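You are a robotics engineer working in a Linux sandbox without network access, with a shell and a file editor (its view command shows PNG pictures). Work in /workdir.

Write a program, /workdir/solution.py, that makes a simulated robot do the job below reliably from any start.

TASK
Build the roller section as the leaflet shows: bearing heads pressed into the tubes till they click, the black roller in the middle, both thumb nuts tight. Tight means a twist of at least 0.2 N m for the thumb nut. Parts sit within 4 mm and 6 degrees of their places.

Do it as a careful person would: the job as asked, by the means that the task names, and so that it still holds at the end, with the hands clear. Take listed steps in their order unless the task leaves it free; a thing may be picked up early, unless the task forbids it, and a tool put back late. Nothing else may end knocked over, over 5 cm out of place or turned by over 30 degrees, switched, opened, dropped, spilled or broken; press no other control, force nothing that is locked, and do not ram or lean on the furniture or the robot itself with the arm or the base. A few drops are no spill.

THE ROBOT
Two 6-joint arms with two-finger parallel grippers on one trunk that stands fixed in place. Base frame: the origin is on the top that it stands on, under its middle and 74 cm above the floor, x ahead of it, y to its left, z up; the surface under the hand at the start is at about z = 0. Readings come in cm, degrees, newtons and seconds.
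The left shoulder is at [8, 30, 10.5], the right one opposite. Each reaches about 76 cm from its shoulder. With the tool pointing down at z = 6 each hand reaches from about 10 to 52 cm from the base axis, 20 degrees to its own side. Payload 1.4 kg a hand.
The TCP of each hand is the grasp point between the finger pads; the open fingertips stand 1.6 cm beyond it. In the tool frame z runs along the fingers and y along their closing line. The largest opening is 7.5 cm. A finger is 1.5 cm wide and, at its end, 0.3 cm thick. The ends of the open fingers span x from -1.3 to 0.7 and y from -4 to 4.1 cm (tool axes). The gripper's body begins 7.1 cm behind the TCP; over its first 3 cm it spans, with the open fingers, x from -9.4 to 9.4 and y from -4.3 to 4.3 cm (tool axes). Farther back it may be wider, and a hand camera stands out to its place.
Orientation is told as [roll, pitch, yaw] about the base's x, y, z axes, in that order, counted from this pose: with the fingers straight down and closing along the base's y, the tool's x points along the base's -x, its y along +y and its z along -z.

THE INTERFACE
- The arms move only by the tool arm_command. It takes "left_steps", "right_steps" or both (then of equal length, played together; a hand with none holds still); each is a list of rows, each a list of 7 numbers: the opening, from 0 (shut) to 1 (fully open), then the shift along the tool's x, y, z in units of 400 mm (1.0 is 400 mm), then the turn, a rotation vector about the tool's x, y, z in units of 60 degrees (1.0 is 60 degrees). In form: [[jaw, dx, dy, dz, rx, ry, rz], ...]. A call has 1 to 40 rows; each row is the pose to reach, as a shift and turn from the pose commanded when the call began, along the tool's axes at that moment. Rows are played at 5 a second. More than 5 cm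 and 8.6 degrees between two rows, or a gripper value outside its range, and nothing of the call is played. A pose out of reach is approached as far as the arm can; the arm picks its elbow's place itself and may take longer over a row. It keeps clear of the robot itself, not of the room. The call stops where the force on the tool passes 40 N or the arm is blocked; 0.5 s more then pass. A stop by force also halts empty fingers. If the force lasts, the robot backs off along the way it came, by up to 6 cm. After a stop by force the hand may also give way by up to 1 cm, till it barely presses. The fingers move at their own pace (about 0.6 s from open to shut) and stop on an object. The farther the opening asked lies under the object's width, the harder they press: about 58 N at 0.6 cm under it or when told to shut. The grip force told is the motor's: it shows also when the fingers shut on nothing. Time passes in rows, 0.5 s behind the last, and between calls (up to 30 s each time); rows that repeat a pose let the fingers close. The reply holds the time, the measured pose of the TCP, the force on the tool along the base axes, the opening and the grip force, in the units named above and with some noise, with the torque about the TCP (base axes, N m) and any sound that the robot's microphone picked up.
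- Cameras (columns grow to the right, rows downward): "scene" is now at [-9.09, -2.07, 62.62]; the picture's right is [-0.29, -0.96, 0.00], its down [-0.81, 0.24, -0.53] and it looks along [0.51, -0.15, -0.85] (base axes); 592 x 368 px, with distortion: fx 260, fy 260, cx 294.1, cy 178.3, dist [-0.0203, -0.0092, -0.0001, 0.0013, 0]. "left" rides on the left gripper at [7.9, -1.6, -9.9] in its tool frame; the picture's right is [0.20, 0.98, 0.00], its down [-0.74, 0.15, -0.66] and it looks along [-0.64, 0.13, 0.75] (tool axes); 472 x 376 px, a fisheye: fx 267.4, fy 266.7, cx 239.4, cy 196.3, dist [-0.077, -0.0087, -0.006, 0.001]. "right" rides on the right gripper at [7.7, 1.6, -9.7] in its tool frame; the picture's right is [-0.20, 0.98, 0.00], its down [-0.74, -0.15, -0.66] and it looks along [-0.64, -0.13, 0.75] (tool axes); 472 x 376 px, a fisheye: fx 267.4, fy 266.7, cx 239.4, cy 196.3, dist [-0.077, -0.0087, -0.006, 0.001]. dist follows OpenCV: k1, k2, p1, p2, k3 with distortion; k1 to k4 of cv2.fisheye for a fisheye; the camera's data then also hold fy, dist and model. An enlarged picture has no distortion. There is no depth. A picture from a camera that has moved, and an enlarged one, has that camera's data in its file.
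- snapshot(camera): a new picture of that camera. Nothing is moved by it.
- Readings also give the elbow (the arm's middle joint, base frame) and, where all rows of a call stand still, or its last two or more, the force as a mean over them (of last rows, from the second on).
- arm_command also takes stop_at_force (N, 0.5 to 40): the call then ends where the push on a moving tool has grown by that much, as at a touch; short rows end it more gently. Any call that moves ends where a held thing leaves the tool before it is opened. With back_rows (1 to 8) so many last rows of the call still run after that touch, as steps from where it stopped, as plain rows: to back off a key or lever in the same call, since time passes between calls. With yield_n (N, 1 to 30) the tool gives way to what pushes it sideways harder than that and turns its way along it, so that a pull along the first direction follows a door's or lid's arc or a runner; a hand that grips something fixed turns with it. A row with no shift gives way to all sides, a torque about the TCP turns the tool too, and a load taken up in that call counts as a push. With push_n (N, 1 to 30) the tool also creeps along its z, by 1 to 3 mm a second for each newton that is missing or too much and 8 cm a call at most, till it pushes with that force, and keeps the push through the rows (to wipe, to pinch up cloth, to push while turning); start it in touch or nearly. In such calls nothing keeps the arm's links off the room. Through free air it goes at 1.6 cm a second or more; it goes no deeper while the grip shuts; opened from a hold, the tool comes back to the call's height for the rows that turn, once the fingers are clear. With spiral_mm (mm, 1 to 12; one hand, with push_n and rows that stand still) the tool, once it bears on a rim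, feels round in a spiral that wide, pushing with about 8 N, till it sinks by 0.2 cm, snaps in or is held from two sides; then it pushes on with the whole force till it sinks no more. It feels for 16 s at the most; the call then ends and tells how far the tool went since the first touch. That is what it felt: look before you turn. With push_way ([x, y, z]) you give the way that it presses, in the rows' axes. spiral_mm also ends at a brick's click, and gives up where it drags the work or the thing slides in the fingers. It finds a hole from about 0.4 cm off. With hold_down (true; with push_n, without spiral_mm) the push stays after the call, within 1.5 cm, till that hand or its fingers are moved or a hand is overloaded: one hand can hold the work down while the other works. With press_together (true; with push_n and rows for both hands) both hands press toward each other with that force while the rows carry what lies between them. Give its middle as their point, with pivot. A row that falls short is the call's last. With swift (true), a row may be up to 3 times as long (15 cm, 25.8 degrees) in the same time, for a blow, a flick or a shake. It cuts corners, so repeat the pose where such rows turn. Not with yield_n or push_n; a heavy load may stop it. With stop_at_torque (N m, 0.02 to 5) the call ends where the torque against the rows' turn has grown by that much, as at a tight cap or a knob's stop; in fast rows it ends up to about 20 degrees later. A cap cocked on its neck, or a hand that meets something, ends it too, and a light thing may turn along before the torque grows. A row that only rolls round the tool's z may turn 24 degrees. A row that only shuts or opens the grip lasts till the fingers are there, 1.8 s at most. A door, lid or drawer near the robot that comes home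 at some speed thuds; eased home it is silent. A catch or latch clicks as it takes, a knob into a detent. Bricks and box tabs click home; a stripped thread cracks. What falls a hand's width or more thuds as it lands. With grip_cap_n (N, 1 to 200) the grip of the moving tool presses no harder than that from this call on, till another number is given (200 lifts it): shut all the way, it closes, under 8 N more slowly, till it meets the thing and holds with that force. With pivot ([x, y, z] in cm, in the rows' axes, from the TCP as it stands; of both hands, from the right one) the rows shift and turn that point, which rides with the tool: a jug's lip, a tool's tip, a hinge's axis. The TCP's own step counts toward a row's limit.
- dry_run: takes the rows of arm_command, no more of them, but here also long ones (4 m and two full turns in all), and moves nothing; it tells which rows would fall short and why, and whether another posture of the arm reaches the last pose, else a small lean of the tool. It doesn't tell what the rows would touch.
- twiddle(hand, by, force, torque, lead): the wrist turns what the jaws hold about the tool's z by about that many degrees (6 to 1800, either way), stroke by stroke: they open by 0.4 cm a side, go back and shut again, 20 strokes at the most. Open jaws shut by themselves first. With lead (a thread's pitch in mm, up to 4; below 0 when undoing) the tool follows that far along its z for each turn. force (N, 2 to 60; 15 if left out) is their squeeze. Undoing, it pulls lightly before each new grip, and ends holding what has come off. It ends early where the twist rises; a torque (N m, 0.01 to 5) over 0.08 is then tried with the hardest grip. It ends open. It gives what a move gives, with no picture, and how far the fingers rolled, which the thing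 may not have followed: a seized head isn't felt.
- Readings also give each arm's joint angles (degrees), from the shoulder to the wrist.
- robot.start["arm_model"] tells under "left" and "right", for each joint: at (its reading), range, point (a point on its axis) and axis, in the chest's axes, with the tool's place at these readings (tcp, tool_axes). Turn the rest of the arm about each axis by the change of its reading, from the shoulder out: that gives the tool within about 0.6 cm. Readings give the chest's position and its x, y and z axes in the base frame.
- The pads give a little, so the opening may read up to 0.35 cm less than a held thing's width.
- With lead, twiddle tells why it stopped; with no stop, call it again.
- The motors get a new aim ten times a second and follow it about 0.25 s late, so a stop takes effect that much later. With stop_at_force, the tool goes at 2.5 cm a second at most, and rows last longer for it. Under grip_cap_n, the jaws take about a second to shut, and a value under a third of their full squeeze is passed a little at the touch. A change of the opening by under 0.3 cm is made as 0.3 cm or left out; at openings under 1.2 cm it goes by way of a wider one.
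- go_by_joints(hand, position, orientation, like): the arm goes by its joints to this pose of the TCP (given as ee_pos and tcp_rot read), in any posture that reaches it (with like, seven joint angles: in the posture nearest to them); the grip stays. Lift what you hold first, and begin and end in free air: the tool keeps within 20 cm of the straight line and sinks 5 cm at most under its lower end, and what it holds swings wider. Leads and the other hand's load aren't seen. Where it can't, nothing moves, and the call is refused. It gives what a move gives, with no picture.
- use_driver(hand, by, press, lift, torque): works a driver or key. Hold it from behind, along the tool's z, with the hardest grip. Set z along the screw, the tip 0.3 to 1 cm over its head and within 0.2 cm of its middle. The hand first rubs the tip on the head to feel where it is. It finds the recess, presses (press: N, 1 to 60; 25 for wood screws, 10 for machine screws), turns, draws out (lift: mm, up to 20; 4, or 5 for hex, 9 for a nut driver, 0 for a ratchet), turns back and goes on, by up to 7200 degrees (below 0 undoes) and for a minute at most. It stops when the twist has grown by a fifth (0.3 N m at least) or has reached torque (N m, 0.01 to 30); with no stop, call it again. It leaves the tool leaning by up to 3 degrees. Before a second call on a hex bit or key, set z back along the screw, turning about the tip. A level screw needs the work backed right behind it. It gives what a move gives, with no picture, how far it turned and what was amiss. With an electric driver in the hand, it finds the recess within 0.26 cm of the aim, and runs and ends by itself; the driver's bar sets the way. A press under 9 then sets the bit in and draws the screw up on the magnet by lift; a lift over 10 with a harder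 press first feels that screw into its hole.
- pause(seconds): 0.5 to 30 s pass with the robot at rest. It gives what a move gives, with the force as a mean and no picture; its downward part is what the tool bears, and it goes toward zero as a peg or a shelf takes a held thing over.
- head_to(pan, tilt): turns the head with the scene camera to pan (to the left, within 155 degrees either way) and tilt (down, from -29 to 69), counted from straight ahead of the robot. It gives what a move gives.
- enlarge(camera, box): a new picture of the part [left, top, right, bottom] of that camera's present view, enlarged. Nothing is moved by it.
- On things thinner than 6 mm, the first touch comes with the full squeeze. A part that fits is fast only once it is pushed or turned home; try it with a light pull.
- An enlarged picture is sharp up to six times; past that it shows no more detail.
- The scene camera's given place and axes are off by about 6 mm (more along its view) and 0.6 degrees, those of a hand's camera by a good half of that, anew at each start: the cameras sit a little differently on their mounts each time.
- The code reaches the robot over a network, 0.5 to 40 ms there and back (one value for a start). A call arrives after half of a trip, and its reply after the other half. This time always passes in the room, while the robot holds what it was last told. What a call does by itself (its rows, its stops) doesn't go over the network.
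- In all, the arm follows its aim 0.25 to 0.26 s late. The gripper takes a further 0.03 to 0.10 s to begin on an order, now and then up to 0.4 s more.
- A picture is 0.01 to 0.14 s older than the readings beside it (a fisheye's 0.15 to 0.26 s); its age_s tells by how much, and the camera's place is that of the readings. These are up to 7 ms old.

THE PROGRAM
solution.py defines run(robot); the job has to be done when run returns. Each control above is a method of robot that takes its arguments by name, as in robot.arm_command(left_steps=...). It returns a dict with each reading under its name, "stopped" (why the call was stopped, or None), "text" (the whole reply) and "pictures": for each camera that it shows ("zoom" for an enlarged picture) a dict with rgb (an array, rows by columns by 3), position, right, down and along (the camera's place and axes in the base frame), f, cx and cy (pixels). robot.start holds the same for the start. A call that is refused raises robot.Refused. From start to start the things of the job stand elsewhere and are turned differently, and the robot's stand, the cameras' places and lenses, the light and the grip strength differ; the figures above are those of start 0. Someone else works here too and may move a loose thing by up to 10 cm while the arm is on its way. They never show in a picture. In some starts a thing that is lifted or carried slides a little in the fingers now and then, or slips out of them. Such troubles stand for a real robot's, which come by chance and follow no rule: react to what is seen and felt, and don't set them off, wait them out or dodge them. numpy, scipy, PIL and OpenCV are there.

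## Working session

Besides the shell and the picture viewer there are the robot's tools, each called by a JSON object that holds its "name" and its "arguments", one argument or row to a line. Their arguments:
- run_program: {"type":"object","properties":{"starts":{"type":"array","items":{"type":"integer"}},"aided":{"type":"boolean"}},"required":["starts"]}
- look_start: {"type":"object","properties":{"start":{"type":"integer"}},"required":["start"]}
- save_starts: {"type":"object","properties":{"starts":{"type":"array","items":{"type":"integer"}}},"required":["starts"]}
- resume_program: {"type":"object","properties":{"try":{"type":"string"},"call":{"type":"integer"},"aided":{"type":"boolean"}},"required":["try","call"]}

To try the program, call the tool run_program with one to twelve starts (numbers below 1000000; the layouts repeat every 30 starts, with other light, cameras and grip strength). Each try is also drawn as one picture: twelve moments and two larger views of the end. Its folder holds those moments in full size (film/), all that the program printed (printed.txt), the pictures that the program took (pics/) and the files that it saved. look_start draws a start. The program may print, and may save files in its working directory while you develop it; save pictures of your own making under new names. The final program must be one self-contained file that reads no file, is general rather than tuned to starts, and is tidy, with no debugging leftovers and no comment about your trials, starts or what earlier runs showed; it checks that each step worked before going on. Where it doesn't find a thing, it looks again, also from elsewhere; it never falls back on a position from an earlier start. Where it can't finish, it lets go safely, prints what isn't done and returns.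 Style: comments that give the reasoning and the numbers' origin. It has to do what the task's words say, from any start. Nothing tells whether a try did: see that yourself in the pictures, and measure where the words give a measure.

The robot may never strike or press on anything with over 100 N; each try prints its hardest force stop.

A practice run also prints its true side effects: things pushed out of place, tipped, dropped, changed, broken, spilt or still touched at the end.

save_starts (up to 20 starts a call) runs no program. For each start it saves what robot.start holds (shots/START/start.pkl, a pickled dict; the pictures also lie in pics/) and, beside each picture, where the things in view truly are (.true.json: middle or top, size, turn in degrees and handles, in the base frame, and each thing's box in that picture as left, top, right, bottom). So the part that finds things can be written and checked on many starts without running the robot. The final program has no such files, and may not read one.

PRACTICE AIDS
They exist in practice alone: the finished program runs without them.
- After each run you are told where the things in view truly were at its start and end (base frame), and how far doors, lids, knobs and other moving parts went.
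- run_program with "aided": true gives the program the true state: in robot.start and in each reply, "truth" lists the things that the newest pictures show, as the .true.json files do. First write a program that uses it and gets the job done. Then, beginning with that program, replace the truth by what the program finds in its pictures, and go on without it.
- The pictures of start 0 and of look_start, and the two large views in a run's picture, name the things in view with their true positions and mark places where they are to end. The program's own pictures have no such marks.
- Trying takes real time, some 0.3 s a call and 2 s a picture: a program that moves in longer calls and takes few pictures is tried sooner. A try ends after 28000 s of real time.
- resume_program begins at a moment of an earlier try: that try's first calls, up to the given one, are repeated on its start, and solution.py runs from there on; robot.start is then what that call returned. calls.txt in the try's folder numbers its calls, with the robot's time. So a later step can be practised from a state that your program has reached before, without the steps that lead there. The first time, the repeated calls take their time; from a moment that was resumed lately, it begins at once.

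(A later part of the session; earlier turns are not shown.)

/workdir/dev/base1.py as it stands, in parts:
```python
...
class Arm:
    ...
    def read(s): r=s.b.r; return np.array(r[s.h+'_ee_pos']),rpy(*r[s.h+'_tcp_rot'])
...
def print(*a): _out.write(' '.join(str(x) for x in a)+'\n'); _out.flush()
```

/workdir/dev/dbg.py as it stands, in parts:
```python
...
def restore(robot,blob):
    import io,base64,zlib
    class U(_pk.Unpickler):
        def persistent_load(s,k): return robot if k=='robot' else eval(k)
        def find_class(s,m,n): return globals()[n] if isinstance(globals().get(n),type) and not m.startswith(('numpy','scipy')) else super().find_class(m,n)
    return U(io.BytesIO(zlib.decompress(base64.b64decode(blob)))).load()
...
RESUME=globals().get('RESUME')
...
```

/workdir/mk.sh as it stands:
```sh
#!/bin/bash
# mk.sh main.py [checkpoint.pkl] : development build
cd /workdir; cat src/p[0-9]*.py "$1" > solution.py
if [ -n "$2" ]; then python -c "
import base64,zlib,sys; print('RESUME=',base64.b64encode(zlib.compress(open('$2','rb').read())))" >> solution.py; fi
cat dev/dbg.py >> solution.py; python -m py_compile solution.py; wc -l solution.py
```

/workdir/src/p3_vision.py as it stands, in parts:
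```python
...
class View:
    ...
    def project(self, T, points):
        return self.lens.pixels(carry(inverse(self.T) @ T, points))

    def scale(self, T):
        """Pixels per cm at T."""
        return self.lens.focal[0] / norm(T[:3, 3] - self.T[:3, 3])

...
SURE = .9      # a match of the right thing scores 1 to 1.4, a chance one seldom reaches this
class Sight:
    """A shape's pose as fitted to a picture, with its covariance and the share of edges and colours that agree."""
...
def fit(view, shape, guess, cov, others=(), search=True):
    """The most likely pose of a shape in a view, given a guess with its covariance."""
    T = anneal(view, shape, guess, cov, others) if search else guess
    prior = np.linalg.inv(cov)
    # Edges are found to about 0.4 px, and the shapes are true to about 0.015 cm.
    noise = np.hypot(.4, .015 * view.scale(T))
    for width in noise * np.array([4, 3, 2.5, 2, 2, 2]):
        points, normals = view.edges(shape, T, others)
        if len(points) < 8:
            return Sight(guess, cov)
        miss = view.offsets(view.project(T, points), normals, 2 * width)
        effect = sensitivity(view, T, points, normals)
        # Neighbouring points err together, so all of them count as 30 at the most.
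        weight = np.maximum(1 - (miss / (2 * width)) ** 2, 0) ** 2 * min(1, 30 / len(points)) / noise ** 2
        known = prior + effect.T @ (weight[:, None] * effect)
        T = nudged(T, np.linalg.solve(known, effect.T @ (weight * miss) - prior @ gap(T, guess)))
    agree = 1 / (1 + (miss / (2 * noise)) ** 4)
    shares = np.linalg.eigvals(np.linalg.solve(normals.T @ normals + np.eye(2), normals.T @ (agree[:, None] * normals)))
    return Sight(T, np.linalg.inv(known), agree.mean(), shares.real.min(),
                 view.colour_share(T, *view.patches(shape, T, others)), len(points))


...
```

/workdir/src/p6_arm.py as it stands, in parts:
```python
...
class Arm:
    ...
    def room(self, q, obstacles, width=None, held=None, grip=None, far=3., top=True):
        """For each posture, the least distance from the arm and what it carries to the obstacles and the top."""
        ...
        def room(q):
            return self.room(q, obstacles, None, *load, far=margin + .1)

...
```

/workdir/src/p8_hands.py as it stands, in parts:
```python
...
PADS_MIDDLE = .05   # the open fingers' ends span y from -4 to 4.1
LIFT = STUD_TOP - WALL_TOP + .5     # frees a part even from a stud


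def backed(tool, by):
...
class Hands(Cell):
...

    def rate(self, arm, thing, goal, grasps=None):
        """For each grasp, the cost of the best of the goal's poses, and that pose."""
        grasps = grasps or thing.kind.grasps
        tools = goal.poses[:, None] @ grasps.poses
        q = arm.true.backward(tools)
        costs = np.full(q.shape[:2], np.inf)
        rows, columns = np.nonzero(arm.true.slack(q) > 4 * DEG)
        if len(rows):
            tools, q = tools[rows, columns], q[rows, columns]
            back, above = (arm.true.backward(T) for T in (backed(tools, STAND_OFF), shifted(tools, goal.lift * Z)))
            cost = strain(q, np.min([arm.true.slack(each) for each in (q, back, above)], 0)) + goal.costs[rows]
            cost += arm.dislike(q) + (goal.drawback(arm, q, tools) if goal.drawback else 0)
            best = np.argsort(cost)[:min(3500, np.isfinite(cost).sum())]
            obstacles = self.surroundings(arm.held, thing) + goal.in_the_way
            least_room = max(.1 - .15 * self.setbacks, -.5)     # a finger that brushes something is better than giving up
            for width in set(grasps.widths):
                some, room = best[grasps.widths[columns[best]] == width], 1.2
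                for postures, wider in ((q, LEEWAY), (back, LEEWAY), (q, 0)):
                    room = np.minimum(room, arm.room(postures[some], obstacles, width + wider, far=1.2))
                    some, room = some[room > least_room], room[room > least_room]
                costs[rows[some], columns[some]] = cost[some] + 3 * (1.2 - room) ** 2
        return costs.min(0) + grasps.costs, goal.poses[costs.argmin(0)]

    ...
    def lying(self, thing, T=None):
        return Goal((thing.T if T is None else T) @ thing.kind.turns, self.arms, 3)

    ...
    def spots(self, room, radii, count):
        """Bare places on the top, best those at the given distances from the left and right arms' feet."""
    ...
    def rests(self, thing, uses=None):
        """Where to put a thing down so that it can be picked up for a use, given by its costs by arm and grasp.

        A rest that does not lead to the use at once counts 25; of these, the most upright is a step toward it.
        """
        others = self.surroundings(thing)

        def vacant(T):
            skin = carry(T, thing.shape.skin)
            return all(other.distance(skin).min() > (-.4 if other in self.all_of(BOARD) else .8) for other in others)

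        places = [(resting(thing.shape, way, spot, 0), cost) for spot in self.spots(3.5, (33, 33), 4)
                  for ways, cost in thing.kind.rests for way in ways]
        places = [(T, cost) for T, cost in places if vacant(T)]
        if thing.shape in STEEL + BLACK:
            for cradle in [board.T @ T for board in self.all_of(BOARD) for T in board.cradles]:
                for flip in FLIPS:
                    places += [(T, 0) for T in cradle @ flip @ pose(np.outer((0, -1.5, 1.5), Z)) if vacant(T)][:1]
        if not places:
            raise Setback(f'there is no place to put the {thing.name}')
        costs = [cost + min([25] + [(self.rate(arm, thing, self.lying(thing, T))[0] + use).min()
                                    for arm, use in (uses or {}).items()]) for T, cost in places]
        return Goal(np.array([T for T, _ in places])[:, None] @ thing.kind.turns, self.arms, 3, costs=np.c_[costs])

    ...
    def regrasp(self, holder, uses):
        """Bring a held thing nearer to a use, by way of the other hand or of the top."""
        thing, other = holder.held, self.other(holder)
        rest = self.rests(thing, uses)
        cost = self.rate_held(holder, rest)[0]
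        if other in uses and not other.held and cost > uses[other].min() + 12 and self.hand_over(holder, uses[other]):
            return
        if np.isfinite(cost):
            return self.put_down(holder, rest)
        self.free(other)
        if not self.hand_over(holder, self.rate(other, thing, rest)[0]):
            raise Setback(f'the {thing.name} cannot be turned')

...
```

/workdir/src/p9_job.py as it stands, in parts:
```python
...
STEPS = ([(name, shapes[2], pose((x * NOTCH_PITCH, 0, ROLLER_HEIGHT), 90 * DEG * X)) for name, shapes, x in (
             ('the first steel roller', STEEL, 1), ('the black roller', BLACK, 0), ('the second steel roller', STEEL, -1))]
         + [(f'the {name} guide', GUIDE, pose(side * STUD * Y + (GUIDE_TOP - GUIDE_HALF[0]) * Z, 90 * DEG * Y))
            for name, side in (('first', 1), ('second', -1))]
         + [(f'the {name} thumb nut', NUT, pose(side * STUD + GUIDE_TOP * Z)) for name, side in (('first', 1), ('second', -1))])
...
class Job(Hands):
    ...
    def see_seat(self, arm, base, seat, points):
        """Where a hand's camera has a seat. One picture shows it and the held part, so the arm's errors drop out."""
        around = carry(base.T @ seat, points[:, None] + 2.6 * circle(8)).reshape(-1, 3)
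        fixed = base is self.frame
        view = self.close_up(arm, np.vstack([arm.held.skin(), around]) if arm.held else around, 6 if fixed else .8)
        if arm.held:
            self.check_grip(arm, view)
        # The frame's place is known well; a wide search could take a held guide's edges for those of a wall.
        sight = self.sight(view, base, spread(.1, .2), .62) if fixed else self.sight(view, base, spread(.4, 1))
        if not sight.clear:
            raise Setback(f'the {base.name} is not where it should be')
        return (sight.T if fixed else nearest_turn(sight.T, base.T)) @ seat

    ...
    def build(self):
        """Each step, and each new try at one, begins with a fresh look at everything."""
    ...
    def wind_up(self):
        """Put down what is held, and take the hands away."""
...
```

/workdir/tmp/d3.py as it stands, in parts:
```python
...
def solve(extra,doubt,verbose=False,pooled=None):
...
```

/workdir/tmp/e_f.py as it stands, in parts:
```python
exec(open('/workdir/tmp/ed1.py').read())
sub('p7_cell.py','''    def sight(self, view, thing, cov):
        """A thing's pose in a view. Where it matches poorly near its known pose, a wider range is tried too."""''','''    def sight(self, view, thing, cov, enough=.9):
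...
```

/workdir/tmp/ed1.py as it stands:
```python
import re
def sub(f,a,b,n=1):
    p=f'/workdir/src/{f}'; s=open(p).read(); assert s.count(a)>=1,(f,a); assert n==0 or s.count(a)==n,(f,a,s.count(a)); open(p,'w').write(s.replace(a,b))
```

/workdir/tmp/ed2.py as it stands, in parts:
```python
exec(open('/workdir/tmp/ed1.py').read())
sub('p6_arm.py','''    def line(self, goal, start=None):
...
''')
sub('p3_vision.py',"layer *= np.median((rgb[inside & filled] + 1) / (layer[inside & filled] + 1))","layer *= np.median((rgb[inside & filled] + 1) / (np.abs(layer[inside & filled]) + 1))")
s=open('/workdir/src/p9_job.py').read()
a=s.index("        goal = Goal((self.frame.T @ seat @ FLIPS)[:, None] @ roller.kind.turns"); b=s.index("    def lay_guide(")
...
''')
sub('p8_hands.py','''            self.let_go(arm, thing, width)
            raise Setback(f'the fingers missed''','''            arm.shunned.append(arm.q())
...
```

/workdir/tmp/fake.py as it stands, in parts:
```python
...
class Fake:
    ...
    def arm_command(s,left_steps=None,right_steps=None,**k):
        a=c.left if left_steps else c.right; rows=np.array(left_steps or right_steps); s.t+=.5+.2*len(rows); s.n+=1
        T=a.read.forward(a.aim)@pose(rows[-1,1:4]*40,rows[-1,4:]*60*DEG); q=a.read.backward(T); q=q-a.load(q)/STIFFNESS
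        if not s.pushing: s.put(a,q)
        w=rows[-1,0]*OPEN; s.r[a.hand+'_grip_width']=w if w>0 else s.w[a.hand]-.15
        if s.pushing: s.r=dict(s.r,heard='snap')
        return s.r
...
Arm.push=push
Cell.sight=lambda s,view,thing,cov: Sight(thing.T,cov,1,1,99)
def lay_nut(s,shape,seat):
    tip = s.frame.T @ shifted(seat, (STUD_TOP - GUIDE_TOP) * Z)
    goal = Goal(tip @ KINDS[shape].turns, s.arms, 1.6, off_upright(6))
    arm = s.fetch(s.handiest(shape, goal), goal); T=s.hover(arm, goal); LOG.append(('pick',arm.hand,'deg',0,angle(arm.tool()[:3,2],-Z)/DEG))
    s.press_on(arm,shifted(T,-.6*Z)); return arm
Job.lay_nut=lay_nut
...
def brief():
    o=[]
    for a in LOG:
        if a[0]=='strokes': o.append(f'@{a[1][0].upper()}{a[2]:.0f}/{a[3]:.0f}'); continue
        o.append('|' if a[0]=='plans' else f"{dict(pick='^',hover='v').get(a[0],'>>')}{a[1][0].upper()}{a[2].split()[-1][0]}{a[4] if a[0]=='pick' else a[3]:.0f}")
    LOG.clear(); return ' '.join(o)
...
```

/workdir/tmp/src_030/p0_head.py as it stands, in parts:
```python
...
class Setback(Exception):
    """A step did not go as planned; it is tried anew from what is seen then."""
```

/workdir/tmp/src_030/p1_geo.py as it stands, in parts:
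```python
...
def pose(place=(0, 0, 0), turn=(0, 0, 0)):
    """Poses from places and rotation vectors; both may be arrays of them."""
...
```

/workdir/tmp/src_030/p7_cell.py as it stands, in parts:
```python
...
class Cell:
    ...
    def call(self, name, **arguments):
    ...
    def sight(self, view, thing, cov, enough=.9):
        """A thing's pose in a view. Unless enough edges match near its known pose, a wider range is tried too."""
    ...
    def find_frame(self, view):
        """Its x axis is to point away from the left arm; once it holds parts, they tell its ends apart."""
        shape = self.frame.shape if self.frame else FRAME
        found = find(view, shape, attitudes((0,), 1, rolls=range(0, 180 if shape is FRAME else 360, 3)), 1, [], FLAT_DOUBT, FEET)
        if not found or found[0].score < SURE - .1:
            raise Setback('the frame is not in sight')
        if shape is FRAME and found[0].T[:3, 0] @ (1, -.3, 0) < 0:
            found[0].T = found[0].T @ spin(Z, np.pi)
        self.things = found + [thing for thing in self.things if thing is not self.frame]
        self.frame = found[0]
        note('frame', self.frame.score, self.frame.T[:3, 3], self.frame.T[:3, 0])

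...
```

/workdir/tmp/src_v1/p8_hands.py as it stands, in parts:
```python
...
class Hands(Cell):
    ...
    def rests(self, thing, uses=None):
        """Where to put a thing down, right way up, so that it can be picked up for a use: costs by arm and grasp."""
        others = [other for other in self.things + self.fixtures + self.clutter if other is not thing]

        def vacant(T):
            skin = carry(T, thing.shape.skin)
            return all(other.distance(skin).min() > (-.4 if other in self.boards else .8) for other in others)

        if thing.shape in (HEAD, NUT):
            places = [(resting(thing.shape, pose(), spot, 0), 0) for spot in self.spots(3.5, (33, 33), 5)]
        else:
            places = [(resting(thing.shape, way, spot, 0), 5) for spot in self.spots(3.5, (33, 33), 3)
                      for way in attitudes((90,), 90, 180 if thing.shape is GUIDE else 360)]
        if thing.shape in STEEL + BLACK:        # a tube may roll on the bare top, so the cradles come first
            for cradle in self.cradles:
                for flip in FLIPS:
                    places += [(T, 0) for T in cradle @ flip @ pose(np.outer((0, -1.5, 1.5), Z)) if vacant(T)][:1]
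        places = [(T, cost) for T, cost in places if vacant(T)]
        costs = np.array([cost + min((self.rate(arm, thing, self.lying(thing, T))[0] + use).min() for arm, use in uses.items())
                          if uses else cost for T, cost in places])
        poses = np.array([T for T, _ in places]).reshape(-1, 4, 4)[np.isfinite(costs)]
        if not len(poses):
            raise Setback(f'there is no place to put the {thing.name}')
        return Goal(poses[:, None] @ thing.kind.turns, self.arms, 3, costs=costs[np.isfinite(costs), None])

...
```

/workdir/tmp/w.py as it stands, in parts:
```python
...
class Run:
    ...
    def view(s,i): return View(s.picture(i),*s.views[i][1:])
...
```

```bash
cd /workdir; export OMP_NUM_THREADS=1; cat > tmp/ed3.py <<'EOF'
exec(open('/workdir/tmp/ed1.py').read())
sub('p3_vision.py','''    agree = 1 / (1 + (miss / (2 * noise)) ** 4)
    shares = np.linalg.eigvals(np.linalg.solve(normals.T @ normals + np.eye(2), normals.T @ (agree[:, None] * normals)))
    return Sight(T, np.linalg.inv(known), agree.mean(), shares.real.min(),
''','''    # Seen edge-on, a ring shrinks to a line; points that fall together count as one.
    agree, pixels = 1 / (1 + (miss / (2 * noise)) ** 4), view.project(T, points)
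    counts = 1 / (cdist(pixels, pixels) < .15 * view.scale(T)).sum(1)
    shares = np.linalg.eigvals(np.linalg.solve((counts * normals.T) @ normals + np.eye(2), (counts * agree * normals.T) @ normals))
    return Sight(T, np.linalg.inv(known), np.average(agree, weights=counts), shares.real.min(),
''')
sub('p9_job.py','''        if not sight.clear:
            raise Setback(f'the {base.name} is not''','''        if not (sight.clear or fixed and sight.edges > .35):    # the frame's pale inner edges hardly show in flat light
            raise Setback(f'the {base.name} is not''')
sub('p7_cell.py',"if not found or found[0].score < SURE - .1:","if not found or found[0].score < SURE - .2:")
EOF
python tmp/ed3.py; sed -i 's/Cell.sight=lambda s,view,thing,cov:/Cell.sight=lambda s,view,thing,cov,enough=0:/; s/s.press_on(arm,shifted(T,-.6\*Z)); return arm/s.press_on(arm,shifted(T,-.6*Z),T,shape.ends); return arm/; s/in(.pick.,.hover.,.hand over.,.plans.,.strokes.)/in("pick","hover","hand over","plans","strokes","prod")/' tmp/fake.py; sed -i "s/^        if a\[0\]=='strokes'/        if a[0]=='prod': o.append(f'P{a[1][0].upper()}{a[2]:.1f}'); continue\n&/; s/if w>0 else s.w\[a.hand\]-.15/if w>0 else s.w.get(a.hand,0)-.15 if a.held or sys._getframe(3).f_code.co_name=='jaws' else 0/" tmp/fake.py; (python tmp/fake.py 0 1 4 6 > tmp/o1.txt 2>&1 & python tmp/fake.py 14 18 17 11 > tmp/o2.txt 2>&1; wait); cat tmp/o1.txt tmp/o2.txt
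```

```text
0 ok sim 865 cpu 37 mem 130 | ^Rh1 ^Lt2 vLt2 vRh1 | vLt4 ^Rh1 ^Lt2 vLt1 vRh3 vLt3 ^Lt2 vLt2 | | ^Rh1 ^Lt3 vLt2 vRh1 | vLt4 ^Rh1 ^Lt2 vLt1 vRh3 vLt2 ^Lt1 vLt1 | | ^Rh1 ^Lt2 vLt2 vRh1 | vLt4 ^Rh1 ^Lt2 vLt1 vRh3 vLt4 | PR1.9 PR1.4 PR1.2 ^Rg2 vRg1 | PL2.6 PL1.8 PL1.3 ^Rg3 vRg2 | ^Rn3 vRn4 ^Rd40 @R204/5 @R204/5 | ^Ln7 vLn2 ^Ld20 @L152/10 @L152/10 |
1 ok sim 1107 cpu 84 mem 158 | ^Rh1 ^Lt6 vLt4 vRh2 | vLt29 ^Lt1 vLt25 ^Lt1 vLt14 ^Lt1 vLt14 ^Lt1 vLt14 ^Rh1 ^Lt1 vLt25 ^Lt1 vLt25 ^Lt1 vLt14 ^Lt1 vLt14 ^Lt1 vLt11 ^Lt3 vLt6 vRh3 vLt2 | | ^Rh1 ^Lt5 vLt4 vRh2 | vLt29 ^Lt1 vLt25 ^Lt1 vLt14 ^Rh1 ^Lt1 vLt25 ^Lt1 vLt25 ^Lt1 vLt8 ^Lt2 vLt5 vRh3 vLt1 | | ^Rh1 ^Lt4 vLt2 vRh2 | vLt9 ^Lt2 vLt4 ^Rh2 ^Lt2 vLt1 vRh4 vLt4 | PR1.3 PR1.2 PR1.1 ^Rg2 vRg1 | PR2.3 PR1.1 PR1.1 ^Rg3 vRg2 | ^Rn3 vRn2 ^Rd20 @R244/0 @R244/0 | ^Ln2 vLn2 ^Ld20 @R244/0 @R244/0 |
4 ok sim 894 cpu 45 mem 158 | ^Rh1 ^Lt2 vLt2 vRh2 | vLt3 ^Rh1 ^Lt3 vLt0 vRh3 vLt4 ^Lt2 vLt2 | | ^Rh1 ^Lt2 vLt2 vRh2 | vLt3 ^Rh1 ^Lt2 vLt0 vRh3 vLt3 ^Lt2 vLt1 | | ^Rh1 ^Lt2 vLt2 vRh2 | vLt3 ^Rh1 ^Lt2 vLt0 vRh3 vLt2 ^Lt2 vLt0 | PR2.0 PR1.5 PR1.3 ^Rg2 vRg1 | PL1.8 PL1.8 PL1.0 ^Rg3 vRg1 | ^Rn3 vRn4 ^Rd40 @R184/5 @R184/5 | ^Ln2 vLn2 ^Ld20 @L164/5 @L164/5 |
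6 ok sim 898 cpu 44 mem 158 | ^Rh1 ^Lt2 vLt2 vRh2 | vLt3 ^Rh1 ^Lt2 vLt1 vRh3 vLt3 ^Lt2 vLt1 | | ^Rh1 ^Lt3 vLt2 vRh2 | vLt3 ^Rh1 ^Lt2 vLt1 vRh3 vLt2 ^Lt1 vLt0 | | ^Rh1 ^Lt2 vLt2 vRh2 | vLt3 ^Rh1 ^Lt2 vLt1 vRh4 vLt2 ^Lt1 vLt0 | PR1.4 PR1.3 PR1.2 ^Rg2 vRg1 | PL1.3 PL1.0 PL1.0 ^Rg2 vRg1 | ^Ln4 vLn3 ^Ld30 @R244/0 @R244/0 | ^Ln2 vLn2 ^Ld10 @L244/0 @L244/0 |
14 ok sim 914 cpu 45 mem 260 | ^Rh1 ^Lt4 vLt2 vRh2 | vLt8 ^Rh1 ^Lt3 vLt2 vRh3 vLt4 ^Rt1 vRt1 | | ^Rh1 ^Lt1 vLt3 vRh2 | vLt4 ^Rh1 ^Lt3 vLt1 vRh3 vLt4 ^Rt1 vRt1 | | ^Rh1 ^Lt1 vLt3 vRh2 | vLt4 ^Rh1 ^Lt3 vLt1 vRh3 vLt4 | PR2.1 PR1.4 PR1.4 ^Rg2 vRg1 | PR1.1 PR1.1 PR1.2 ^Rg2 vRg1 | ^Ln2 vLn2 ^Ld20 @R252/0 @R252/0 | ^Rn4 >>Rn6 vLn3 ^Ld30 @R244/0 @R244/0 |
18 ok sim 903 cpu 40 mem 260 | ^Rh1 ^Lt1 vLt1 vRh3 | vLt3 ^Rh1 ^Lt2 vLt1 vRh3 vLt2 ^Lt2 vLt0 | | ^Rh1 ^Lt1 vLt1 vRh3 | vLt3 ^Rh1 ^Lt2 vLt1 vRh3 vLt2 ^Lt2 vLt0 | | ^Rh1 ^Lt2 vLt1 vRh3 | vLt3 ^Rh1 ^Lt2 vLt1 vRh3 vLt1 ^Lt1 vLt0 | PR1.2 PR1.1 PR1.0 ^Rg2 vRg1 | PL1.2 PL1.1 PL1.0 ^Rg3 vRg2 | ^Ln2 vLn2 ^Ld20 @R244/0 @R244/0 | ^Ln3 vLn2 ^Ld10 @L244/0 @L244/0 |
17 ok sim 895 cpu 43 mem 263 | ^Rh1 ^Lt2 vLt2 vRh2 | vLt3 ^Rh1 ^Lt2 vLt1 vRh3 vLt3 ^Lt2 vLt1 | | ^Rh1 ^Lt1 vLt2 vRh2 | vLt3 ^Rh1 ^Lt2 vLt1 vRh3 vLt2 ^Lt2 vLt1 | | ^Rh1 ^Lt2 vLt2 vRh2 | vLt3 ^Rh1 ^Lt2 vLt1 vRh3 vLt3 | PR1.9 PR1.8 PR1.1 ^Rg3 vRg2 | PL2.0 PL1.4 PL1.3 ^Rg3 >>Rg3 vLg1 | ^Ln2 vLn2 ^Ld20 @L136/20 @L136/20 | ^Ln5 vLn2 ^Ld20 @L240/0 @L240/0 |
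11 ok sim 911 cpu 45 mem 263 | ^Rh1 ^Lt2 vLt2 vRh2 | vLt4 ^Rh1 ^Lt3 vLt0 vRh3 vLt3 ^Lt2 vLt1 | | ^Rh1 ^Lt2 vLt2 vRh2 | vLt4 ^Rh1 ^Lt3 vLt0 vRh3 vLt3 ^Lt1 vLt1 | | ^Rh1 ^Lt2 vLt2 vRh2 | vLt4 ^Rh1 ^Lt3 vLt0 vRh3 vLt2 ^Lt2 vLt0 | PR1.6 PR1.2 PR1.2 ^Rg1 vRg1 | PL1.8 PL1.3 PL1.1 ^Rg3 vRg2 | ^Ln4 vLn4 ^Ld30 @R236/5 @R236/5 | ^Ln2 vLn2 ^Ld10 @L236/5 @L236/5 |
```

```bash
cd /workdir; export OMP_NUM_THREADS=1; python tmp/fake.py 1 2>&1 | grep -v "took\|push\|descent" | cut -c1-200 | head -60; grep "pick\|hover\|plans\|SETBACK\|CHECKPOINT\|hand over" runs/030_start31/out.txt | cut -c1-170 | head -50
```

```text
[1] plans [6.66 6.26 5.9  6.09 6.23 5.97]
[1] pick right bearing head [ 41.   -30.7    3.05] 0.80 3.22 [-0.34  0.    2.69] [ 0.34  0.   -0.94]
[13] pick left steel tube [34.2  8.5  3.7] 5.91 5.62 [0.  0.  4.5] [1. 0. 0.]
[28] hover left steel tube 4.16 [16.  -8.   6.5] [0. 0. 1.] [-0.26 -0.97 -0.  ]
[40] hover right bearing head 2.23 [15.95 -7.98 12.69] [ 0. -0.  1.] [ 0.17  0.3  -0.94]
[63] plans [4.53 4.92 4.29 4.74 5.17 4.64]
[63] hover left steel tube 29.34 [34.2  8.5  3.7] [ 0.03 -1.    0.  ] [-0.  0. -1.]
[78] pick left steel tube [34.22  7.32  3.45] 1.06 25.40 [0. 0. 0.] [1. 0. 0.]
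[88] hover left steel tube 25.40 [34.2  8.5  3.7] [ 0.03 -1.    0.  ] [-0. -0. -1.]
[98] pick left steel tube [34.21  7.34  3.44] 1.07 25.40 [0. 0. 0.] [1. 0. 0.]
[107] hover left steel tube 14.34 [34.2  8.5  3.7] [ 0.03 -1.    0.  ] [-0. -0. -1.]
[117] pick left steel tube [34.21  7.34  3.44] 1.07 14.34 [0. 0. 0.] [1. 0. 0.]
[127] hover left steel tube 14.34 [34.2  8.5  3.7] [ 0.03 -1.    0.  ] [-0. -0. -1.]
[136] pick left steel tube [34.21  7.34  3.44] 1.07 14.34 [0. 0. 0.] [1. 0. 0.]
[146] hover left steel tube 14.34 [34.2  8.5  3.7] [ 0.03 -1.    0.  ] [-0. -0. -1.]
[155] pick right bearing head [ 41.   -38.5    3.05] 0.80 3.61 [-0.5   0.    2.62] [ 0.5   0.   -0.87]
[167] pick left steel tube [34.21  7.34  3.44] 1.07 25.40 [0. 0. 0.] [1. 0. 0.]
[177] hover left steel tube 25.40 [34.2  8.5  3.7] [ 0.03 -1.    0.  ] [-0. -0. -1.]
[187] pick left steel tube [34.21  7.34  3.44] 1.07 25.40 [0. 0. 0.] [1. 0. 0.]
[196] hover left steel tube 25.40 [34.2  8.5  3.7] [ 0.03 -1.    0.  ] [-0. -0. -1.]
[206] pick left steel tube [34.21  7.34  3.44] 1.07 14.34 [0. 0. 0.] [1. 0. 0.]
[216] hover left steel tube 14.34 [34.2  8.5  3.7] [ 0.03 -1.    0.  ] [-0. -0. -1.]
[225] pick left steel tube [34.21  7.34  3.44] 1.07 14.34 [0. 0. 0.] [1. 0. 0.]
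[235] hover left steel tube 14.34 [34.2  8.5  3.7] [ 0.03 -1.    0.  ] [-0. -0. -1.]
[245] pick left steel tube [34.21  7.34  3.44] 1.07 14.34 [0. 0. 0.] [1. 0. 0.]
[254] hover left steel tube 10.93 [34.2  8.5  3.7] [ 0.03 -1.    0.  ] [-0. -0. -1.]
[264] pick left steel tube [34.21  7.34  3.44] 3.26 8.08 [ 0.   0.  -4.5] [0.94 0.   0.34]
[274] hover left steel tube 6.40 [16.   -8.    8.95] [ 0. -0. -1.] [-0.66 -0.66 -0.34]
[287] hover right bearing head 2.81 [16.   -8.   15.18] [ 0. -0.  1.] [ 0.13  0.48 -0.87]
[312] hover left steel tube 1.54 [ 39.14 -14.36   4.1 ] [ 0.21  0.98 -0.  ] [ 0.17 -0.39 -0.91]
[357] plans [6.66 6.26 5.9  6.09 6.55 5.97]
[357] pick right bearing head [ 34.2  -28.9    3.05] 0.80 3.22 [-0.34  0.    2.69] [ 0.34  0.   -0.94]
[369] pick left black tube [26.2  8.2  3.7] 5.30 5.62 [0.  0.  4.5] [1. 0. 0.]
[384] hover left black tube 4.16 [16.  -8.   6.5] [0. 0. 1.] [-0.26 -0.97  0.  ]
[395] hover right bearing head 2.26 [15.99 -7.99 12.73] [ 0. -0.  1.] [ 0.17  0.3  -0.94]
[419] plans [4.53 4.92 4.29 4.74 5.17 4.64]
[419] hover left black tube 29.34 [34.2  8.5  3.7] [ 0.03 -1.    0.  ] [-0. -0. -1.]
[433] pick left black tube [34.24  7.32  3.45] 1.04 25.35 [0. 0. 0.] [1. 0. 0.]
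[443] hover left black tube 25.35 [26.2  8.2  3.7] [ 0.03 -1.    0.  ] [-0. -0. -1.]
[453] pick left black tube [26.23  7.03  3.45] 0.99 25.35 [0. 0. 0.] [1. 0. 0.]
[462] hover left black tube 14.34 [34.2  8.5  3.7] [ 0.03 -1.    0.  ] [-0. -0. -1.]
[472] pick right bearing head [ 33.   -38.5    3.05] 0.80 3.61 [-0.5   0.    2.62] [ 0.5   0.   -0.87]
[484] pick left black tube [34.23  7.33  3.45] 1.05 25.35 [0. 0. 0.] [1. 0. 0.]
[494] hover left black tube 25.35 [26.2  8.2  3.7] [ 0.03 -1.    0.  ] [-0. -0. -1.]
[503] pick left black tube [26.23  7.03  3.45] 0.99 25.35 [0. 0. 0.] [1. 0. 0.]
[513] hover left black tube 25.35 [26.2  8.2  3.7] [ 0.03 -1.    0.  ] [ 0. -0. -1.]
[523] pick left black tube [26.23  7.03  3.45] 0.99 14.34 [0. 0. 0.] [1. 0. 0.]
[532] hover left black tube 7.62 [26.2  8.2  3.7] [ 0.03 -1.    0.  ] [-0. -0. -1.]
[542] pick left black tube [26.23  7.03  3.45] 2.21 5.84 [ 0.  0. -3.] [0.94 0.   0.34]
[552] hover left black tube 5.07 [16.   -8.    8.95] [ 0. -0. -1.] [-0.66 -0.66 -0.34]
[564] hover right bearing head 2.81 [16.   -8.   15.19] [ 0. -0.  1.] [ 0.13  0.48 -0.87]
[589] hover left black tube 0.91 [ 31.8 -12.8   4.1] [ 0.21  0.98 -0.  ] [-0.07 -0.33 -0.94]
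[626] plans [6.66 6.26 5.9  6.09 6.18 5.97]
[626] pick right bearing head [ 21.9  -38.2    3.05] 0.93 3.22 [-0.34  0.    2.69] [ 0.34  0.   -0.94]
[638] pick left steel tube [42.2  8.7  3.7] 3.66 2.69 [ 0.  0. -3.] [-0.98  0.    0.17]
[652] hover left steel tube 2.11 [16.  -8.   6.5] [ 0. -0. -1.] [-0.25 -0.95 -0.17]
[667] hover right bearing head 2.23 [15.95 -7.97 12.69] [ 0. -0.  1.] [ 0.17  0.3  -0.94]
[692] plans [4.53 4.92 4.29 4.74 5.17 4.64]
[692] hover left steel tube 9.45 [42.2  8.7  3.7] [-0.03  1.   -0.  ] [ 0.01 -0.17 -0.98]
[711] pick left steel tube [42.09  9.92  3.41] 1.58 3.87 [0. 0. 0.] [-0.98  0.   -0.17]
[47|93] CHECKPOINT calibrated
[80|143] CHECKPOINT calibrated
[80|143] plans [5.3  5.51 5.79 5.25 7.16 6.26]
[80|143] pick right bearing head [ 40.47 -38.8    3.12] 0.80 3.34 [-0.34  0.    2.69] [ 0.34  0.   -0.94]
[89|162] pick left steel tube [33.97  8.26  3.76] 7.51 1.91 [0. 0. 3.] [ 0.98  0.   -0.17]
[101|181] hover left steel tube 12.97 [33.97  8.26  3.76] [-0.03  1.    0.01] [ 0.01 -0.28 -0.96]
[111|197] pick left steel tube [33.98  8.05  3.74] 7.01 5.13 [ 0.   0.  -4.5] [-1.  0. -0.]
[123|216] hover left steel tube 10.12 [12.    1.    2.49] [-1.  0.  0.] [ 0.01 -0.01 -1.  ]
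[131|234] pick left steel tube [11.9   1.28  2.43] 1.99 1.91 [ 0.  0. -3.] [-0.98  0.    0.17]
[140|245] hover left steel tube 1.10 [ 16.  -11.    6.5] [ 0. -0. -1.] [ 0.27 -0.95 -0.18]
[149|264] hover right bearing head 2.65 [ 15.95 -11.09  12.89] [-0.    0.02  1.  ] [ 0.17  0.28 -0.94]
[168|297] CHECKPOINT pressed
[168|297] plans [4.61 4.27 5.09 4.11 5.66 5.39]
[168|297] hover left steel tube 34.01 [16.    2.17  2.49] [-0. -1.  0.] [ 0.02  0.16 -0.99]
[176|316] pick left steel tube [15.95  0.96  2.46] 0.38 8.37 [0. 0. 0.] [1. 0. 0.]
[186|332] hover left steel tube 11.01 [33.97  8.26  3.76] [ 0.03 -1.   -0.01] [-0.01  0.02 -1.  ]
[194|347] pick left steel tube [33.94  7.17  3.65] 0.76 9.91 [0. 0. 0.] [0.98 0.   0.17]
[203|362] hover left steel tube 10.07 [33.97  8.26  3.76] [ 0.03 -1.   -0.01] [-0.   -0.16 -0.99]
[211|375] pick left steel tube [33.82  7.3   3.7 ] 0.69 9.91 [0. 0. 0.] [0.98 0.   0.17]
[220|390] hover left steel tube 10.60 [33.97  8.26  3.76] [ 0.03 -1.   -0.01] [ 0.   -0.17 -0.99]
[228|404] pick left steel tube [33.83  7.28  3.68] 0.73 9.91 [0. 0. 0.] [0.98 0.   0.17]
[237|419] hover left steel tube 10.08 [33.97  8.26  3.76] [ 0.03 -1.   -0.01] [ 0.   -0.16 -0.99]
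[245|433] pick left steel tube [33.72  7.29  3.69] 0.71 9.91 [0. 0. 0.] [0.98 0.   0.17]
[257|450] hover left steel tube 10.47 [33.97  8.26  3.76] [ 0.03 -1.   -0.01] [-0.   -0.17 -0.99]
[265|463] pick left steel tube [33.77  7.3   3.67] 0.75 9.91 [0. 0. 0.] [0.98 0.   0.17]
[275|479] SETBACK the steel tube could not be fetched
[288|490] plans [4.61 4.27 5.09 4.11 5.68 5.39]
[288|490] hover left steel tube 10.26 [33.57  8.04  3.76] [ 0.04 -1.   -0.01] [-0.   -0.17 -0.99]
[296|515] pick right bearing head [ 40.52 -30.98   3.13] 0.80 3.92 [-0.5   0.    2.62] [ 0.5   0.   -0.87]
[306|531] pick left steel tube [33.59  6.88  3.66] 8.36 1.91 [ 0.  0. -3.] [-0.98  0.    0.17]
[318|552] hover left steel tube 0.35 [ 16.   -11.     8.95] [ 0. -0. -1.] [ 0.24 -0.95 -0.2 ]
[329|574] hover right bearing head 3.30 [ 15.98 -11.27  15.3 ] [-0.01  0.01  1.  ] [ 0.26  0.42 -0.87]
[348|607] CHECKPOINT pressed
[348|607] hover left steel tube 5.59 [33.57  8.04  3.76] [-0.04  1.    0.01] [-0.24 -0.2  -0.95]
[360|634] pick right steel tube [33.53  7.99  3.68] 0.76 0.97 [0. 0. 0.] [0.94 0.   0.34]
[370|658] hover right steel tube 0.96 [ 38.71 -14.58   4.1 ] [ 0.21  0.98 -0.  ] [ 0.07  0.33 -0.94]
[405|705] CHECKPOINT done 1
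[414|712] plans [5.3  5.51 5.79 5.25 5.57 6.26]
[414|712] pick left black tube [25.98  8.01  3.74] 0.47 10.20 [0. 0. 0.] [-0.98  0.   -0.17]
[423|741] hover left black tube 10.44 [33.57  8.04  3.76] [-0.04  1.    0.01] [ 0.   -0.16 -0.99]
[431|756] pick right bearing head [ 33.72 -29.14   3.13] 0.80 3.34 [-0.34  0.    2.69] [ 0.34  0.   -0.94]
[440|771] pick left black tube [33.32  8.22  3.9 ] 6.99 1.91 [0. 0. 3.] [ 0.98  0.   -0.17]
[452|792] hover left black tube 0.36 [ 16.  -11.    6.5] [0. 0. 1.] [ 0.26 -0.95 -0.17]
[463|814] hover right bearing head 2.55 [ 15.98 -10.96  12.91] [-0.    0.02  1.  ] [ 0.17  0.28 -0.94]
[482|847] CHECKPOINT pressed
[482|847] plans [4.61 4.27 5.09 4.11 5.68 5.39]
[482|847] hover left black tube 9.94 [33.57  8.04  3.76] [-0.04  1.    0.01] [-0.26 -0.16 -0.95]
[494|873] pick right bearing head [ 32.46 -38.75   3.12] 0.80 3.92 [-0.5   0.    2.62] [ 0.5   0.   -0.87]
[503|887] pick left black tube [33.36  9.36  3.76] 3.58 1.43 [ 0.  0. -3.] [-1.  0. -0.]
[513|905] hover left black tube 0.71 [ 16.   -11.     8.95] [ 0. -0. -1.] [-0. -1. -0.]
```

```bash
cd /workdir; export OMP_NUM_THREADS=1; cat > tmp/ed3.py <<'EOF'
exec(open('/workdir/tmp/ed1.py').read())
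sub('p8_hands.py','''    def rate(self, arm, thing, goal, grasps=None):
        """For each grasp, the cost of the best of the goal's poses, and that pose."""
''','''    def rate(self, arm, thing, goal, grasps=None, spare=.1):
        """For each grasp, the cost of the best of the goal's poses that leaves the hand room to spare, and that pose."""
''')
sub('p8_hands.py',"least_room = max(.1 - .15 * self.setbacks, -.5)     # a finger","least_room = spare - min(.15 * self.setbacks, .6)   # a finger")
sub('p8_hands.py','''        costs = [cost + min([25] + [(self.rate(arm, thing, self.lying(thing, T))[0] + use).min()
''','''        # It will lie a little off, so the next grasp is planned with more room.
        costs = [cost + min([DEAD_END] + [(self.rate(arm, thing, self.lying(thing, T), spare=.35)[0] + use).min()
''')
sub('p8_hands.py','''                                    for arm, use in (uses or {}).items()]) for T, cost in places]''','''                                          for arm, use in (uses or {}).items()]) for T, cost in places]''')
sub('p8_hands.py','''by arm and grasp.

        A rest that does not lead to the use at once counts 25; of these, the most upright is a step toward it.
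        """''','''by arm and grasp."""''')
sub('p8_hands.py','''# frees a part even from a stud
''','''# frees a part even from a stud
DEAD_END = 25       # the cost of a rest from which no grasp leads on at once; it may still be a step on the way
''')
sub('p8_hands.py',"self.spots(3.5, (33, 33), 4)","self.spots(3.5, (33, 33), 7)")
sub('p8_hands.py','''                rest = self.rests(thing, uses)
                uses = {arm: np.minimum''','''                rest = self.rests(thing, uses)
                if rest.costs.min() >= DEAD_END:
                    continue
                uses = {arm: np.minimum''')
EOF
python tmp/ed3.py; (python tmp/fake.py 1 2 3 5 7 8 9 > tmp/o1.txt 2>&1 & python tmp/fake.py 10 12 13 15 16 19 0 > tmp/o2.txt 2>&1; wait); cat tmp/o1.txt tmp/o2.txt
```

```text
1 ok sim 977 cpu 59 mem 158 | ^Rh1 ^Lt6 vLt4 vRh2 | vLt29 ^Lt6 vLt11 ^Rh1 ^Lt3 vLt1 vRh3 vLt8 ^Rt1 vRt1 | | ^Rh1 ^Lt5 vLt4 vRh2 | vLt29 ^Lt6 vLt11 ^Rh1 ^Lt3 vLt1 vRh3 vLt5 ^Rt1 vRt0 | | ^Rh1 ^Lt4 vLt2 vRh2 | vLt28 ^Lt2 vLt4 ^Rh2 ^Lt2 vLt1 vRh4 vLt4 | PR1.3 PR1.2 PR1.1 ^Rg2 vRg1 | PR2.3 PR1.1 PR1.1 ^Rg3 vRg2 | ^Rn3 vRn2 ^Rd20 @R244/0 @R244/0 | ^Ln2 vLn2 ^Ld20 @R244/0 @R244/0 |
2 ok sim 926 cpu 58 mem 263 | ^Rh1 ^Lt2 vLt2 vRh2 | vLt4 ^Rh1 ^Lt3 vLt0 vRh3 vLt4 ^Lt2 vLt2 | | ^Rh1 ^Lt2 vLt2 vRh2 | vLt2 ^Rh1 ^Lt2 vLt0 vRh3 vLt3 ^Rt2 vRt1 | | ^Rh1 ^Lt2 vLt2 vRh2 | vLt2 ^Rh1 ^Lt2 vLt0 vRh3 vLt2 ^Lt2 vLt1 | PR2.0 PR1.4 PR1.2 ^Rg1 vRg2 | PL2.6 PL1.8 PL1.3 ^Rg7 vRg1 | ^Rn3 vRn4 ^Rd40 @R236/5 @R236/5 | ^Ln4 >>Ln4 vRn2 ^Rd20 @R156/10 @R156/10 |
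3 ok sim 891 cpu 47 mem 263 | ^Rh1 ^Lt1 vLt2 vRh2 | vLt2 ^Rh1 ^Lt2 vLt0 vRh3 vLt2 ^Lt2 vLt1 | | ^Rh1 ^Lt1 vLt2 vRh2 | vLt2 ^Rh1 ^Lt1 vLt0 vRh3 vLt2 ^Lt1 vLt1 | | ^Rh1 ^Lt2 vLt2 vRh2 | vLt2 ^Rh1 ^Lt2 vLt0 vRh3 vLt2 ^Lt1 vLt0 | PR1.7 PR1.3 PR1.2 ^Rg2 vRg1 | PL1.8 PL1.1 PL1.1 ^Rg3 vRg2 | ^Ln3 vLn4 ^Ld30 @R236/5 @R236/5 | ^Ln2 vLn2 ^Ld10 @L236/5 @L236/5 |
5 ok sim 898 cpu 44 mem 263 | ^Rh1 ^Lt2 vLt2 vRh2 | vLt4 ^Rh1 ^Lt2 vLt1 vRh3 vLt3 ^Lt2 vLt1 | | ^Rh1 ^Lt3 vLt2 vRh2 | vLt4 ^Rh1 ^Lt2 vLt1 vRh3 vLt2 ^Lt2 vLt1 | | ^Rh1 ^Lt2 vLt2 vRh2 | vLt4 ^Rh1 ^Lt2 vLt1 vRh3 vLt2 ^Lt1 vLt0 | PR2.0 PR1.5 PR1.3 ^Rg3 vRg1 | PL1.8 PL1.8 PL1.1 ^Rg3 vRg2 | ^Rn3 vRn4 ^Rd40 @R160/5 @R160/5 | ^Ln5 vLn2 ^Ld20 @L200/5 @L200/5 |
7 ok sim 907 cpu 46 mem 263 | ^Rh1 ^Lt2 vLt1 vRh2 | vLt4 ^Rh1 ^Lt2 vLt1 vRh3 vLt3 ^Lt2 vLt1 | | ^Rh1 ^Lt2 vLt1 vRh2 | vLt3 ^Rh1 ^Lt2 vLt0 vRh3 vLt3 ^Lt2 vLt1 | | ^Rh1 ^Lt2 vLt1 vRh2 | vLt3 ^Rh1 ^Lt2 vLt0 vRh3 vLt2 ^Lt2 vLt0 | PR2.0 PR1.5 PR1.4 ^Rg2 vRg1 | PL1.8 PL1.0 PL1.0 ^Rg2 vRg1 | ^Ln3 vLn4 ^Ld40 @R220/5 @R220/5 | ^Ln3 vLn2 ^Ld20 @R236/5 @R236/5 |
8 ok sim 936 cpu 46 mem 263 | ^Rh1 ^Lt4 vLt2 vRh2 | vLt7 ^Rh1 ^Lt2 vLt1 vRh3 vLt2 ^Rt1 vRt1 | | ^Rh1 ^Lt1 vLt2 vRh2 | vLt3 ^Rh1 ^Lt2 vLt1 vRh3 vLt3 ^Rt1 vRt1 | | ^Rh1 ^Lt2 vLt2 vRh2 | vLt3 ^Rh1 ^Lt3 vLt1 vRh3 vLt2 ^Rt1 vRt0 | PR1.5 PR1.3 PR1.4 ^Rg2 vRg1 | PL1.8 PR1.2 PL1.0 ^Rg2 vRg1 | ^Rn3 vRn3 ^Rd30 @R244/0 @R244/0 | ^Ln2 vLn2 ^Ld20 @R240/0 @R240/0 |
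9 ok sim 875 cpu 48 mem 263 | ^Rh1 ^Lt1 vLt2 vRh2 | vLt2 ^Rh1 ^Lt2 vLt0 vRh3 vLt3 ^Lt2 vLt1 | | ^Rh1 ^Lt1 vLt2 vRh2 | vLt2 ^Rh1 ^Lt2 vLt0 vRh3 vLt2 ^Lt2 vLt0 | | ^Rh1 ^Lt2 vLt2 vRh2 | vLt2 ^Rh1 ^Lt2 vLt0 vRh3 vLt3 | PR1.9 PR1.2 PR1.1 ^Rg2 vRg1 | PL1.9 PL1.2 PL1.1 ^Rg3 vRg2 | ^Ln3 vLn3 ^Ld30 @R232/5 @R232/5 | ^Ln2 vLn2 ^Ld10 @L244/0 @L244/0 |
10 ok sim 890 cpu 51 mem 130 | ^Rh1 ^Lt1 vLt2 vRh2 | vLt2 ^Rh1 ^Lt2 vLt0 vRh3 vLt2 ^Lt2 vLt1 | | ^Rh1 ^Lt1 vLt2 vRh2 | vLt2 ^Rh1 ^Lt2 vLt0 vRh3 vLt2 ^Lt1 vLt0 | | ^Rh1 ^Lt2 vLt2 vRh2 | vLt2 ^Rh1 ^Lt2 vLt0 vRh3 vLt2 ^Lt1 vLt0 | PR2.0 PR1.4 PR1.2 ^Rg2 vRg1 | PL1.8 PL1.1 PL1.0 ^Rg3 vRg2 | ^Ln3 vLn4 ^Ld30 @R236/5 @R236/5 | ^Ln2 vLn2 ^Ld10 @L240/0 @L240/0 |
12 ok sim 874 cpu 47 mem 130 | ^Rh1 ^Lt1 vLt2 vRh1 | vLt2 ^Rh1 ^Lt2 vLt0 vRh3 vLt3 ^Lt2 vLt1 | | ^Rh1 ^Lt1 vLt2 vRh1 | vLt2 ^Rh1 ^Lt2 vLt0 vRh3 vLt2 ^Lt1 vLt1 | | ^Rh1 ^Lt2 vLt2 vRh1 | vLt2 ^Rh1 ^Lt2 vLt0 vRh3 vLt3 | PR1.9 PR1.9 PR1.2 ^Rg3 vRg1 | PL1.9 PL1.6 PL1.2 ^Rg3 vRg2 | ^Ln3 vLn4 ^Ld30 @R144/20 @R144/20 | ^Ln2 vLn2 ^Ld10 @L236/5 @L236/5 |
13 ok sim 918 cpu 43 mem 131 | ^Rh1 ^Lt2 vLt1 vRh2 | vLt2 ^Rh1 ^Lt2 vLt0 vRh3 vLt3 ^Rt1 vRt1 | | ^Rh1 ^Lt1 vLt1 vRh2 | vLt2 ^Rh1 ^Lt2 vLt0 vRh3 vLt2 ^Rt1 vRt1 | | ^Rh1 ^Lt2 vLt1 vRh2 | vLt2 ^Rh1 ^Lt2 vLt0 vRh3 vLt4 | PR1.1 PR1.1 PL1.2 ^Rg2 vRg1 | PR2.0 PR2.3 PL3.1 ^Rg3 vRg2 | ^Ln2 vLn2 ^Ld20 @R244/0 @R244/0 | ^Ln3 vLn3 ^Ld30 @R128/25 @R128/25 |
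15 ok sim 913 cpu 47 mem 138 | ^Rh1 ^Lt4 vLt3 vRh2 | vLt10 ^Rh1 ^Lt4 vLt3 vRh3 vLt4 ^Lt2 vLt1 | | ^Rh1 ^Lt1 vLt3 vRh2 | vLt5 ^Rh1 ^Lt4 vLt1 vRh3 vLt4 ^Rt1 vRt1 | | ^Rh1 ^Lt2 vLt3 vRh2 | vLt5 ^Rh1 ^Lt4 vLt1 vRh3 vLt4 ^Rt1 vRt1 | PR1.5 PR1.4 PR1.9 ^Rg2 vRg1 | PR1.6 PL1.1 PL1.0 ^Rg2 vRg1 | ^Rn3 vRn3 ^Rd30 @R244/0 @R244/0 | ^Ln2 vLn2 ^Ld20 @R244/0 @R244/0 |
16 ok sim 854 cpu 43 mem 138 | ^Rh1 ^Lt2 vLt2 vRh2 | vLt2 ^Rh1 ^Lt2 vLt0 vRh3 vLt4 | | ^Rh1 ^Lt2 vLt2 vRh2 | vLt2 ^Rh1 ^Lt2 vLt0 vRh3 vLt2 ^Lt2 vLt1 | | ^Rh1 ^Lt2 vLt2 vRh2 | vLt2 ^Rh1 ^Lt2 vLt0 vRh3 vLt1 | PR1.8 PR1.1 PR1.0 ^Rg3 vRg2 | PL2.0 PL1.4 PL1.2 ^Rg3 vRg3 | ^Ln2 vLn2 ^Ld20 @R236/5 @R236/5 | ^Ln2 vLn1 ^Ld10 @L244/0 @L244/0 |
19 be something else
    ~~~~~~~~~~~~~~~^^^^^^^
  File "/workdir/src/p8_hands.py", line 106, in find_again
    found = self.look_around(thing.shape, [thing.middle()])
  File "/workdir/src/p7_cell.py", line 237, in look_around
    for thing in self.find_missing(view, [shape]):
                 ~~~~~~~~~~~~~~~~~^^^^^^^^^^^^^^^
  File "/workdir/src/p7_cell.py", line 220, in find_missing
    for thing in find(view, shape, ways, self.missing.count(shape), known, doubt, floor):
                 ~~~~^^^^^^^^^^^^^^^^^^^^^^^^^^^^^^^^^^^^^^^^^^^^^^^^^^^^^^^^^^^^^^^^^^^
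  File "/workdir/src/p5_find.py", line 93, in find
    scores = match_map(view, shape, ways, floor, known)
  File "/workdir/src/p5_find.py", line 58, in match_map
    eye, level = view.T[:3, 3], floor + Thing(shape, resting(shape, ways[0], 0 * Z, 0)).middle()[2]
                 ^^^^^^
AttributeError: 'int' object has no attribute 'T'
 sim 873 cpu 48 mem 214 | ^Rh1 ^Lt3 vLt2 vRh2 | vLt6 ^Rh1 ^Lt3 vLt1 vRh3 vLt4 ^Rt2 vRt1 | | ^Rh1 ^Lt3 vLt2 vRh2 | vLt6 ^Rh1 ^Lt3 vLt1 vRh3 vLt2 ^Rt1 vRt1 | | ^Rh1 ^Lt2 vLt2 vRh2 | vLt6 ^Rh1 ^Lt3 vLt1 vRh3 vLt2 ^Rt1 vRt0 | PR1.5 PR1.3 PR1.2 ^Rg2 vRg1 | PR2.2 PL1.8 PR1.1 ^Rg3 vRg2 | ^Rn3 vRn3 ^Rd30 @R240/0 @R240/0 |
0 ok sim 862 cpu 50 mem 214 | ^Rh1 ^Lt2 vLt2 vRh1 | vLt4 ^Rh1 ^Lt2 vLt1 vRh3 vLt3 ^Lt2 vLt2 | | ^Rh1 ^Lt3 vLt2 vRh1 | vLt4 ^Rh1 ^Lt2 vLt1 vRh3 vLt2 ^Lt1 vLt1 | | ^Rh1 ^Lt2 vLt2 vRh1 | vLt4 ^Rh1 ^Lt2 vLt1 vRh3 vLt4 | PR1.9 PR1.4 PR1.2 ^Rg2 vRg1 | PL2.6 PL1.8 PL1.3 ^Rg3 vRg2 | ^Rn3 vRn4 ^Rd40 @R204/5 @R204/5 | ^Ln6 vLn5 ^Ld50 @L152/10 @L152/10 |
```

```bash
cd /workdir; cat > dev/x11.py <<'EOF'
def run(robot):
    c=restore(robot,RESUME); c.__class__=Job; c.call('pause',seconds=.5); c.heard=''
    STEPS[5:]=[]
    c.build(); c.wind_up(); print('done',c.done,c.heard)
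EOF
./mk.sh dev/x11.py runs/030_start44/ck377.pkl
```

```text
2392 solution.py
```

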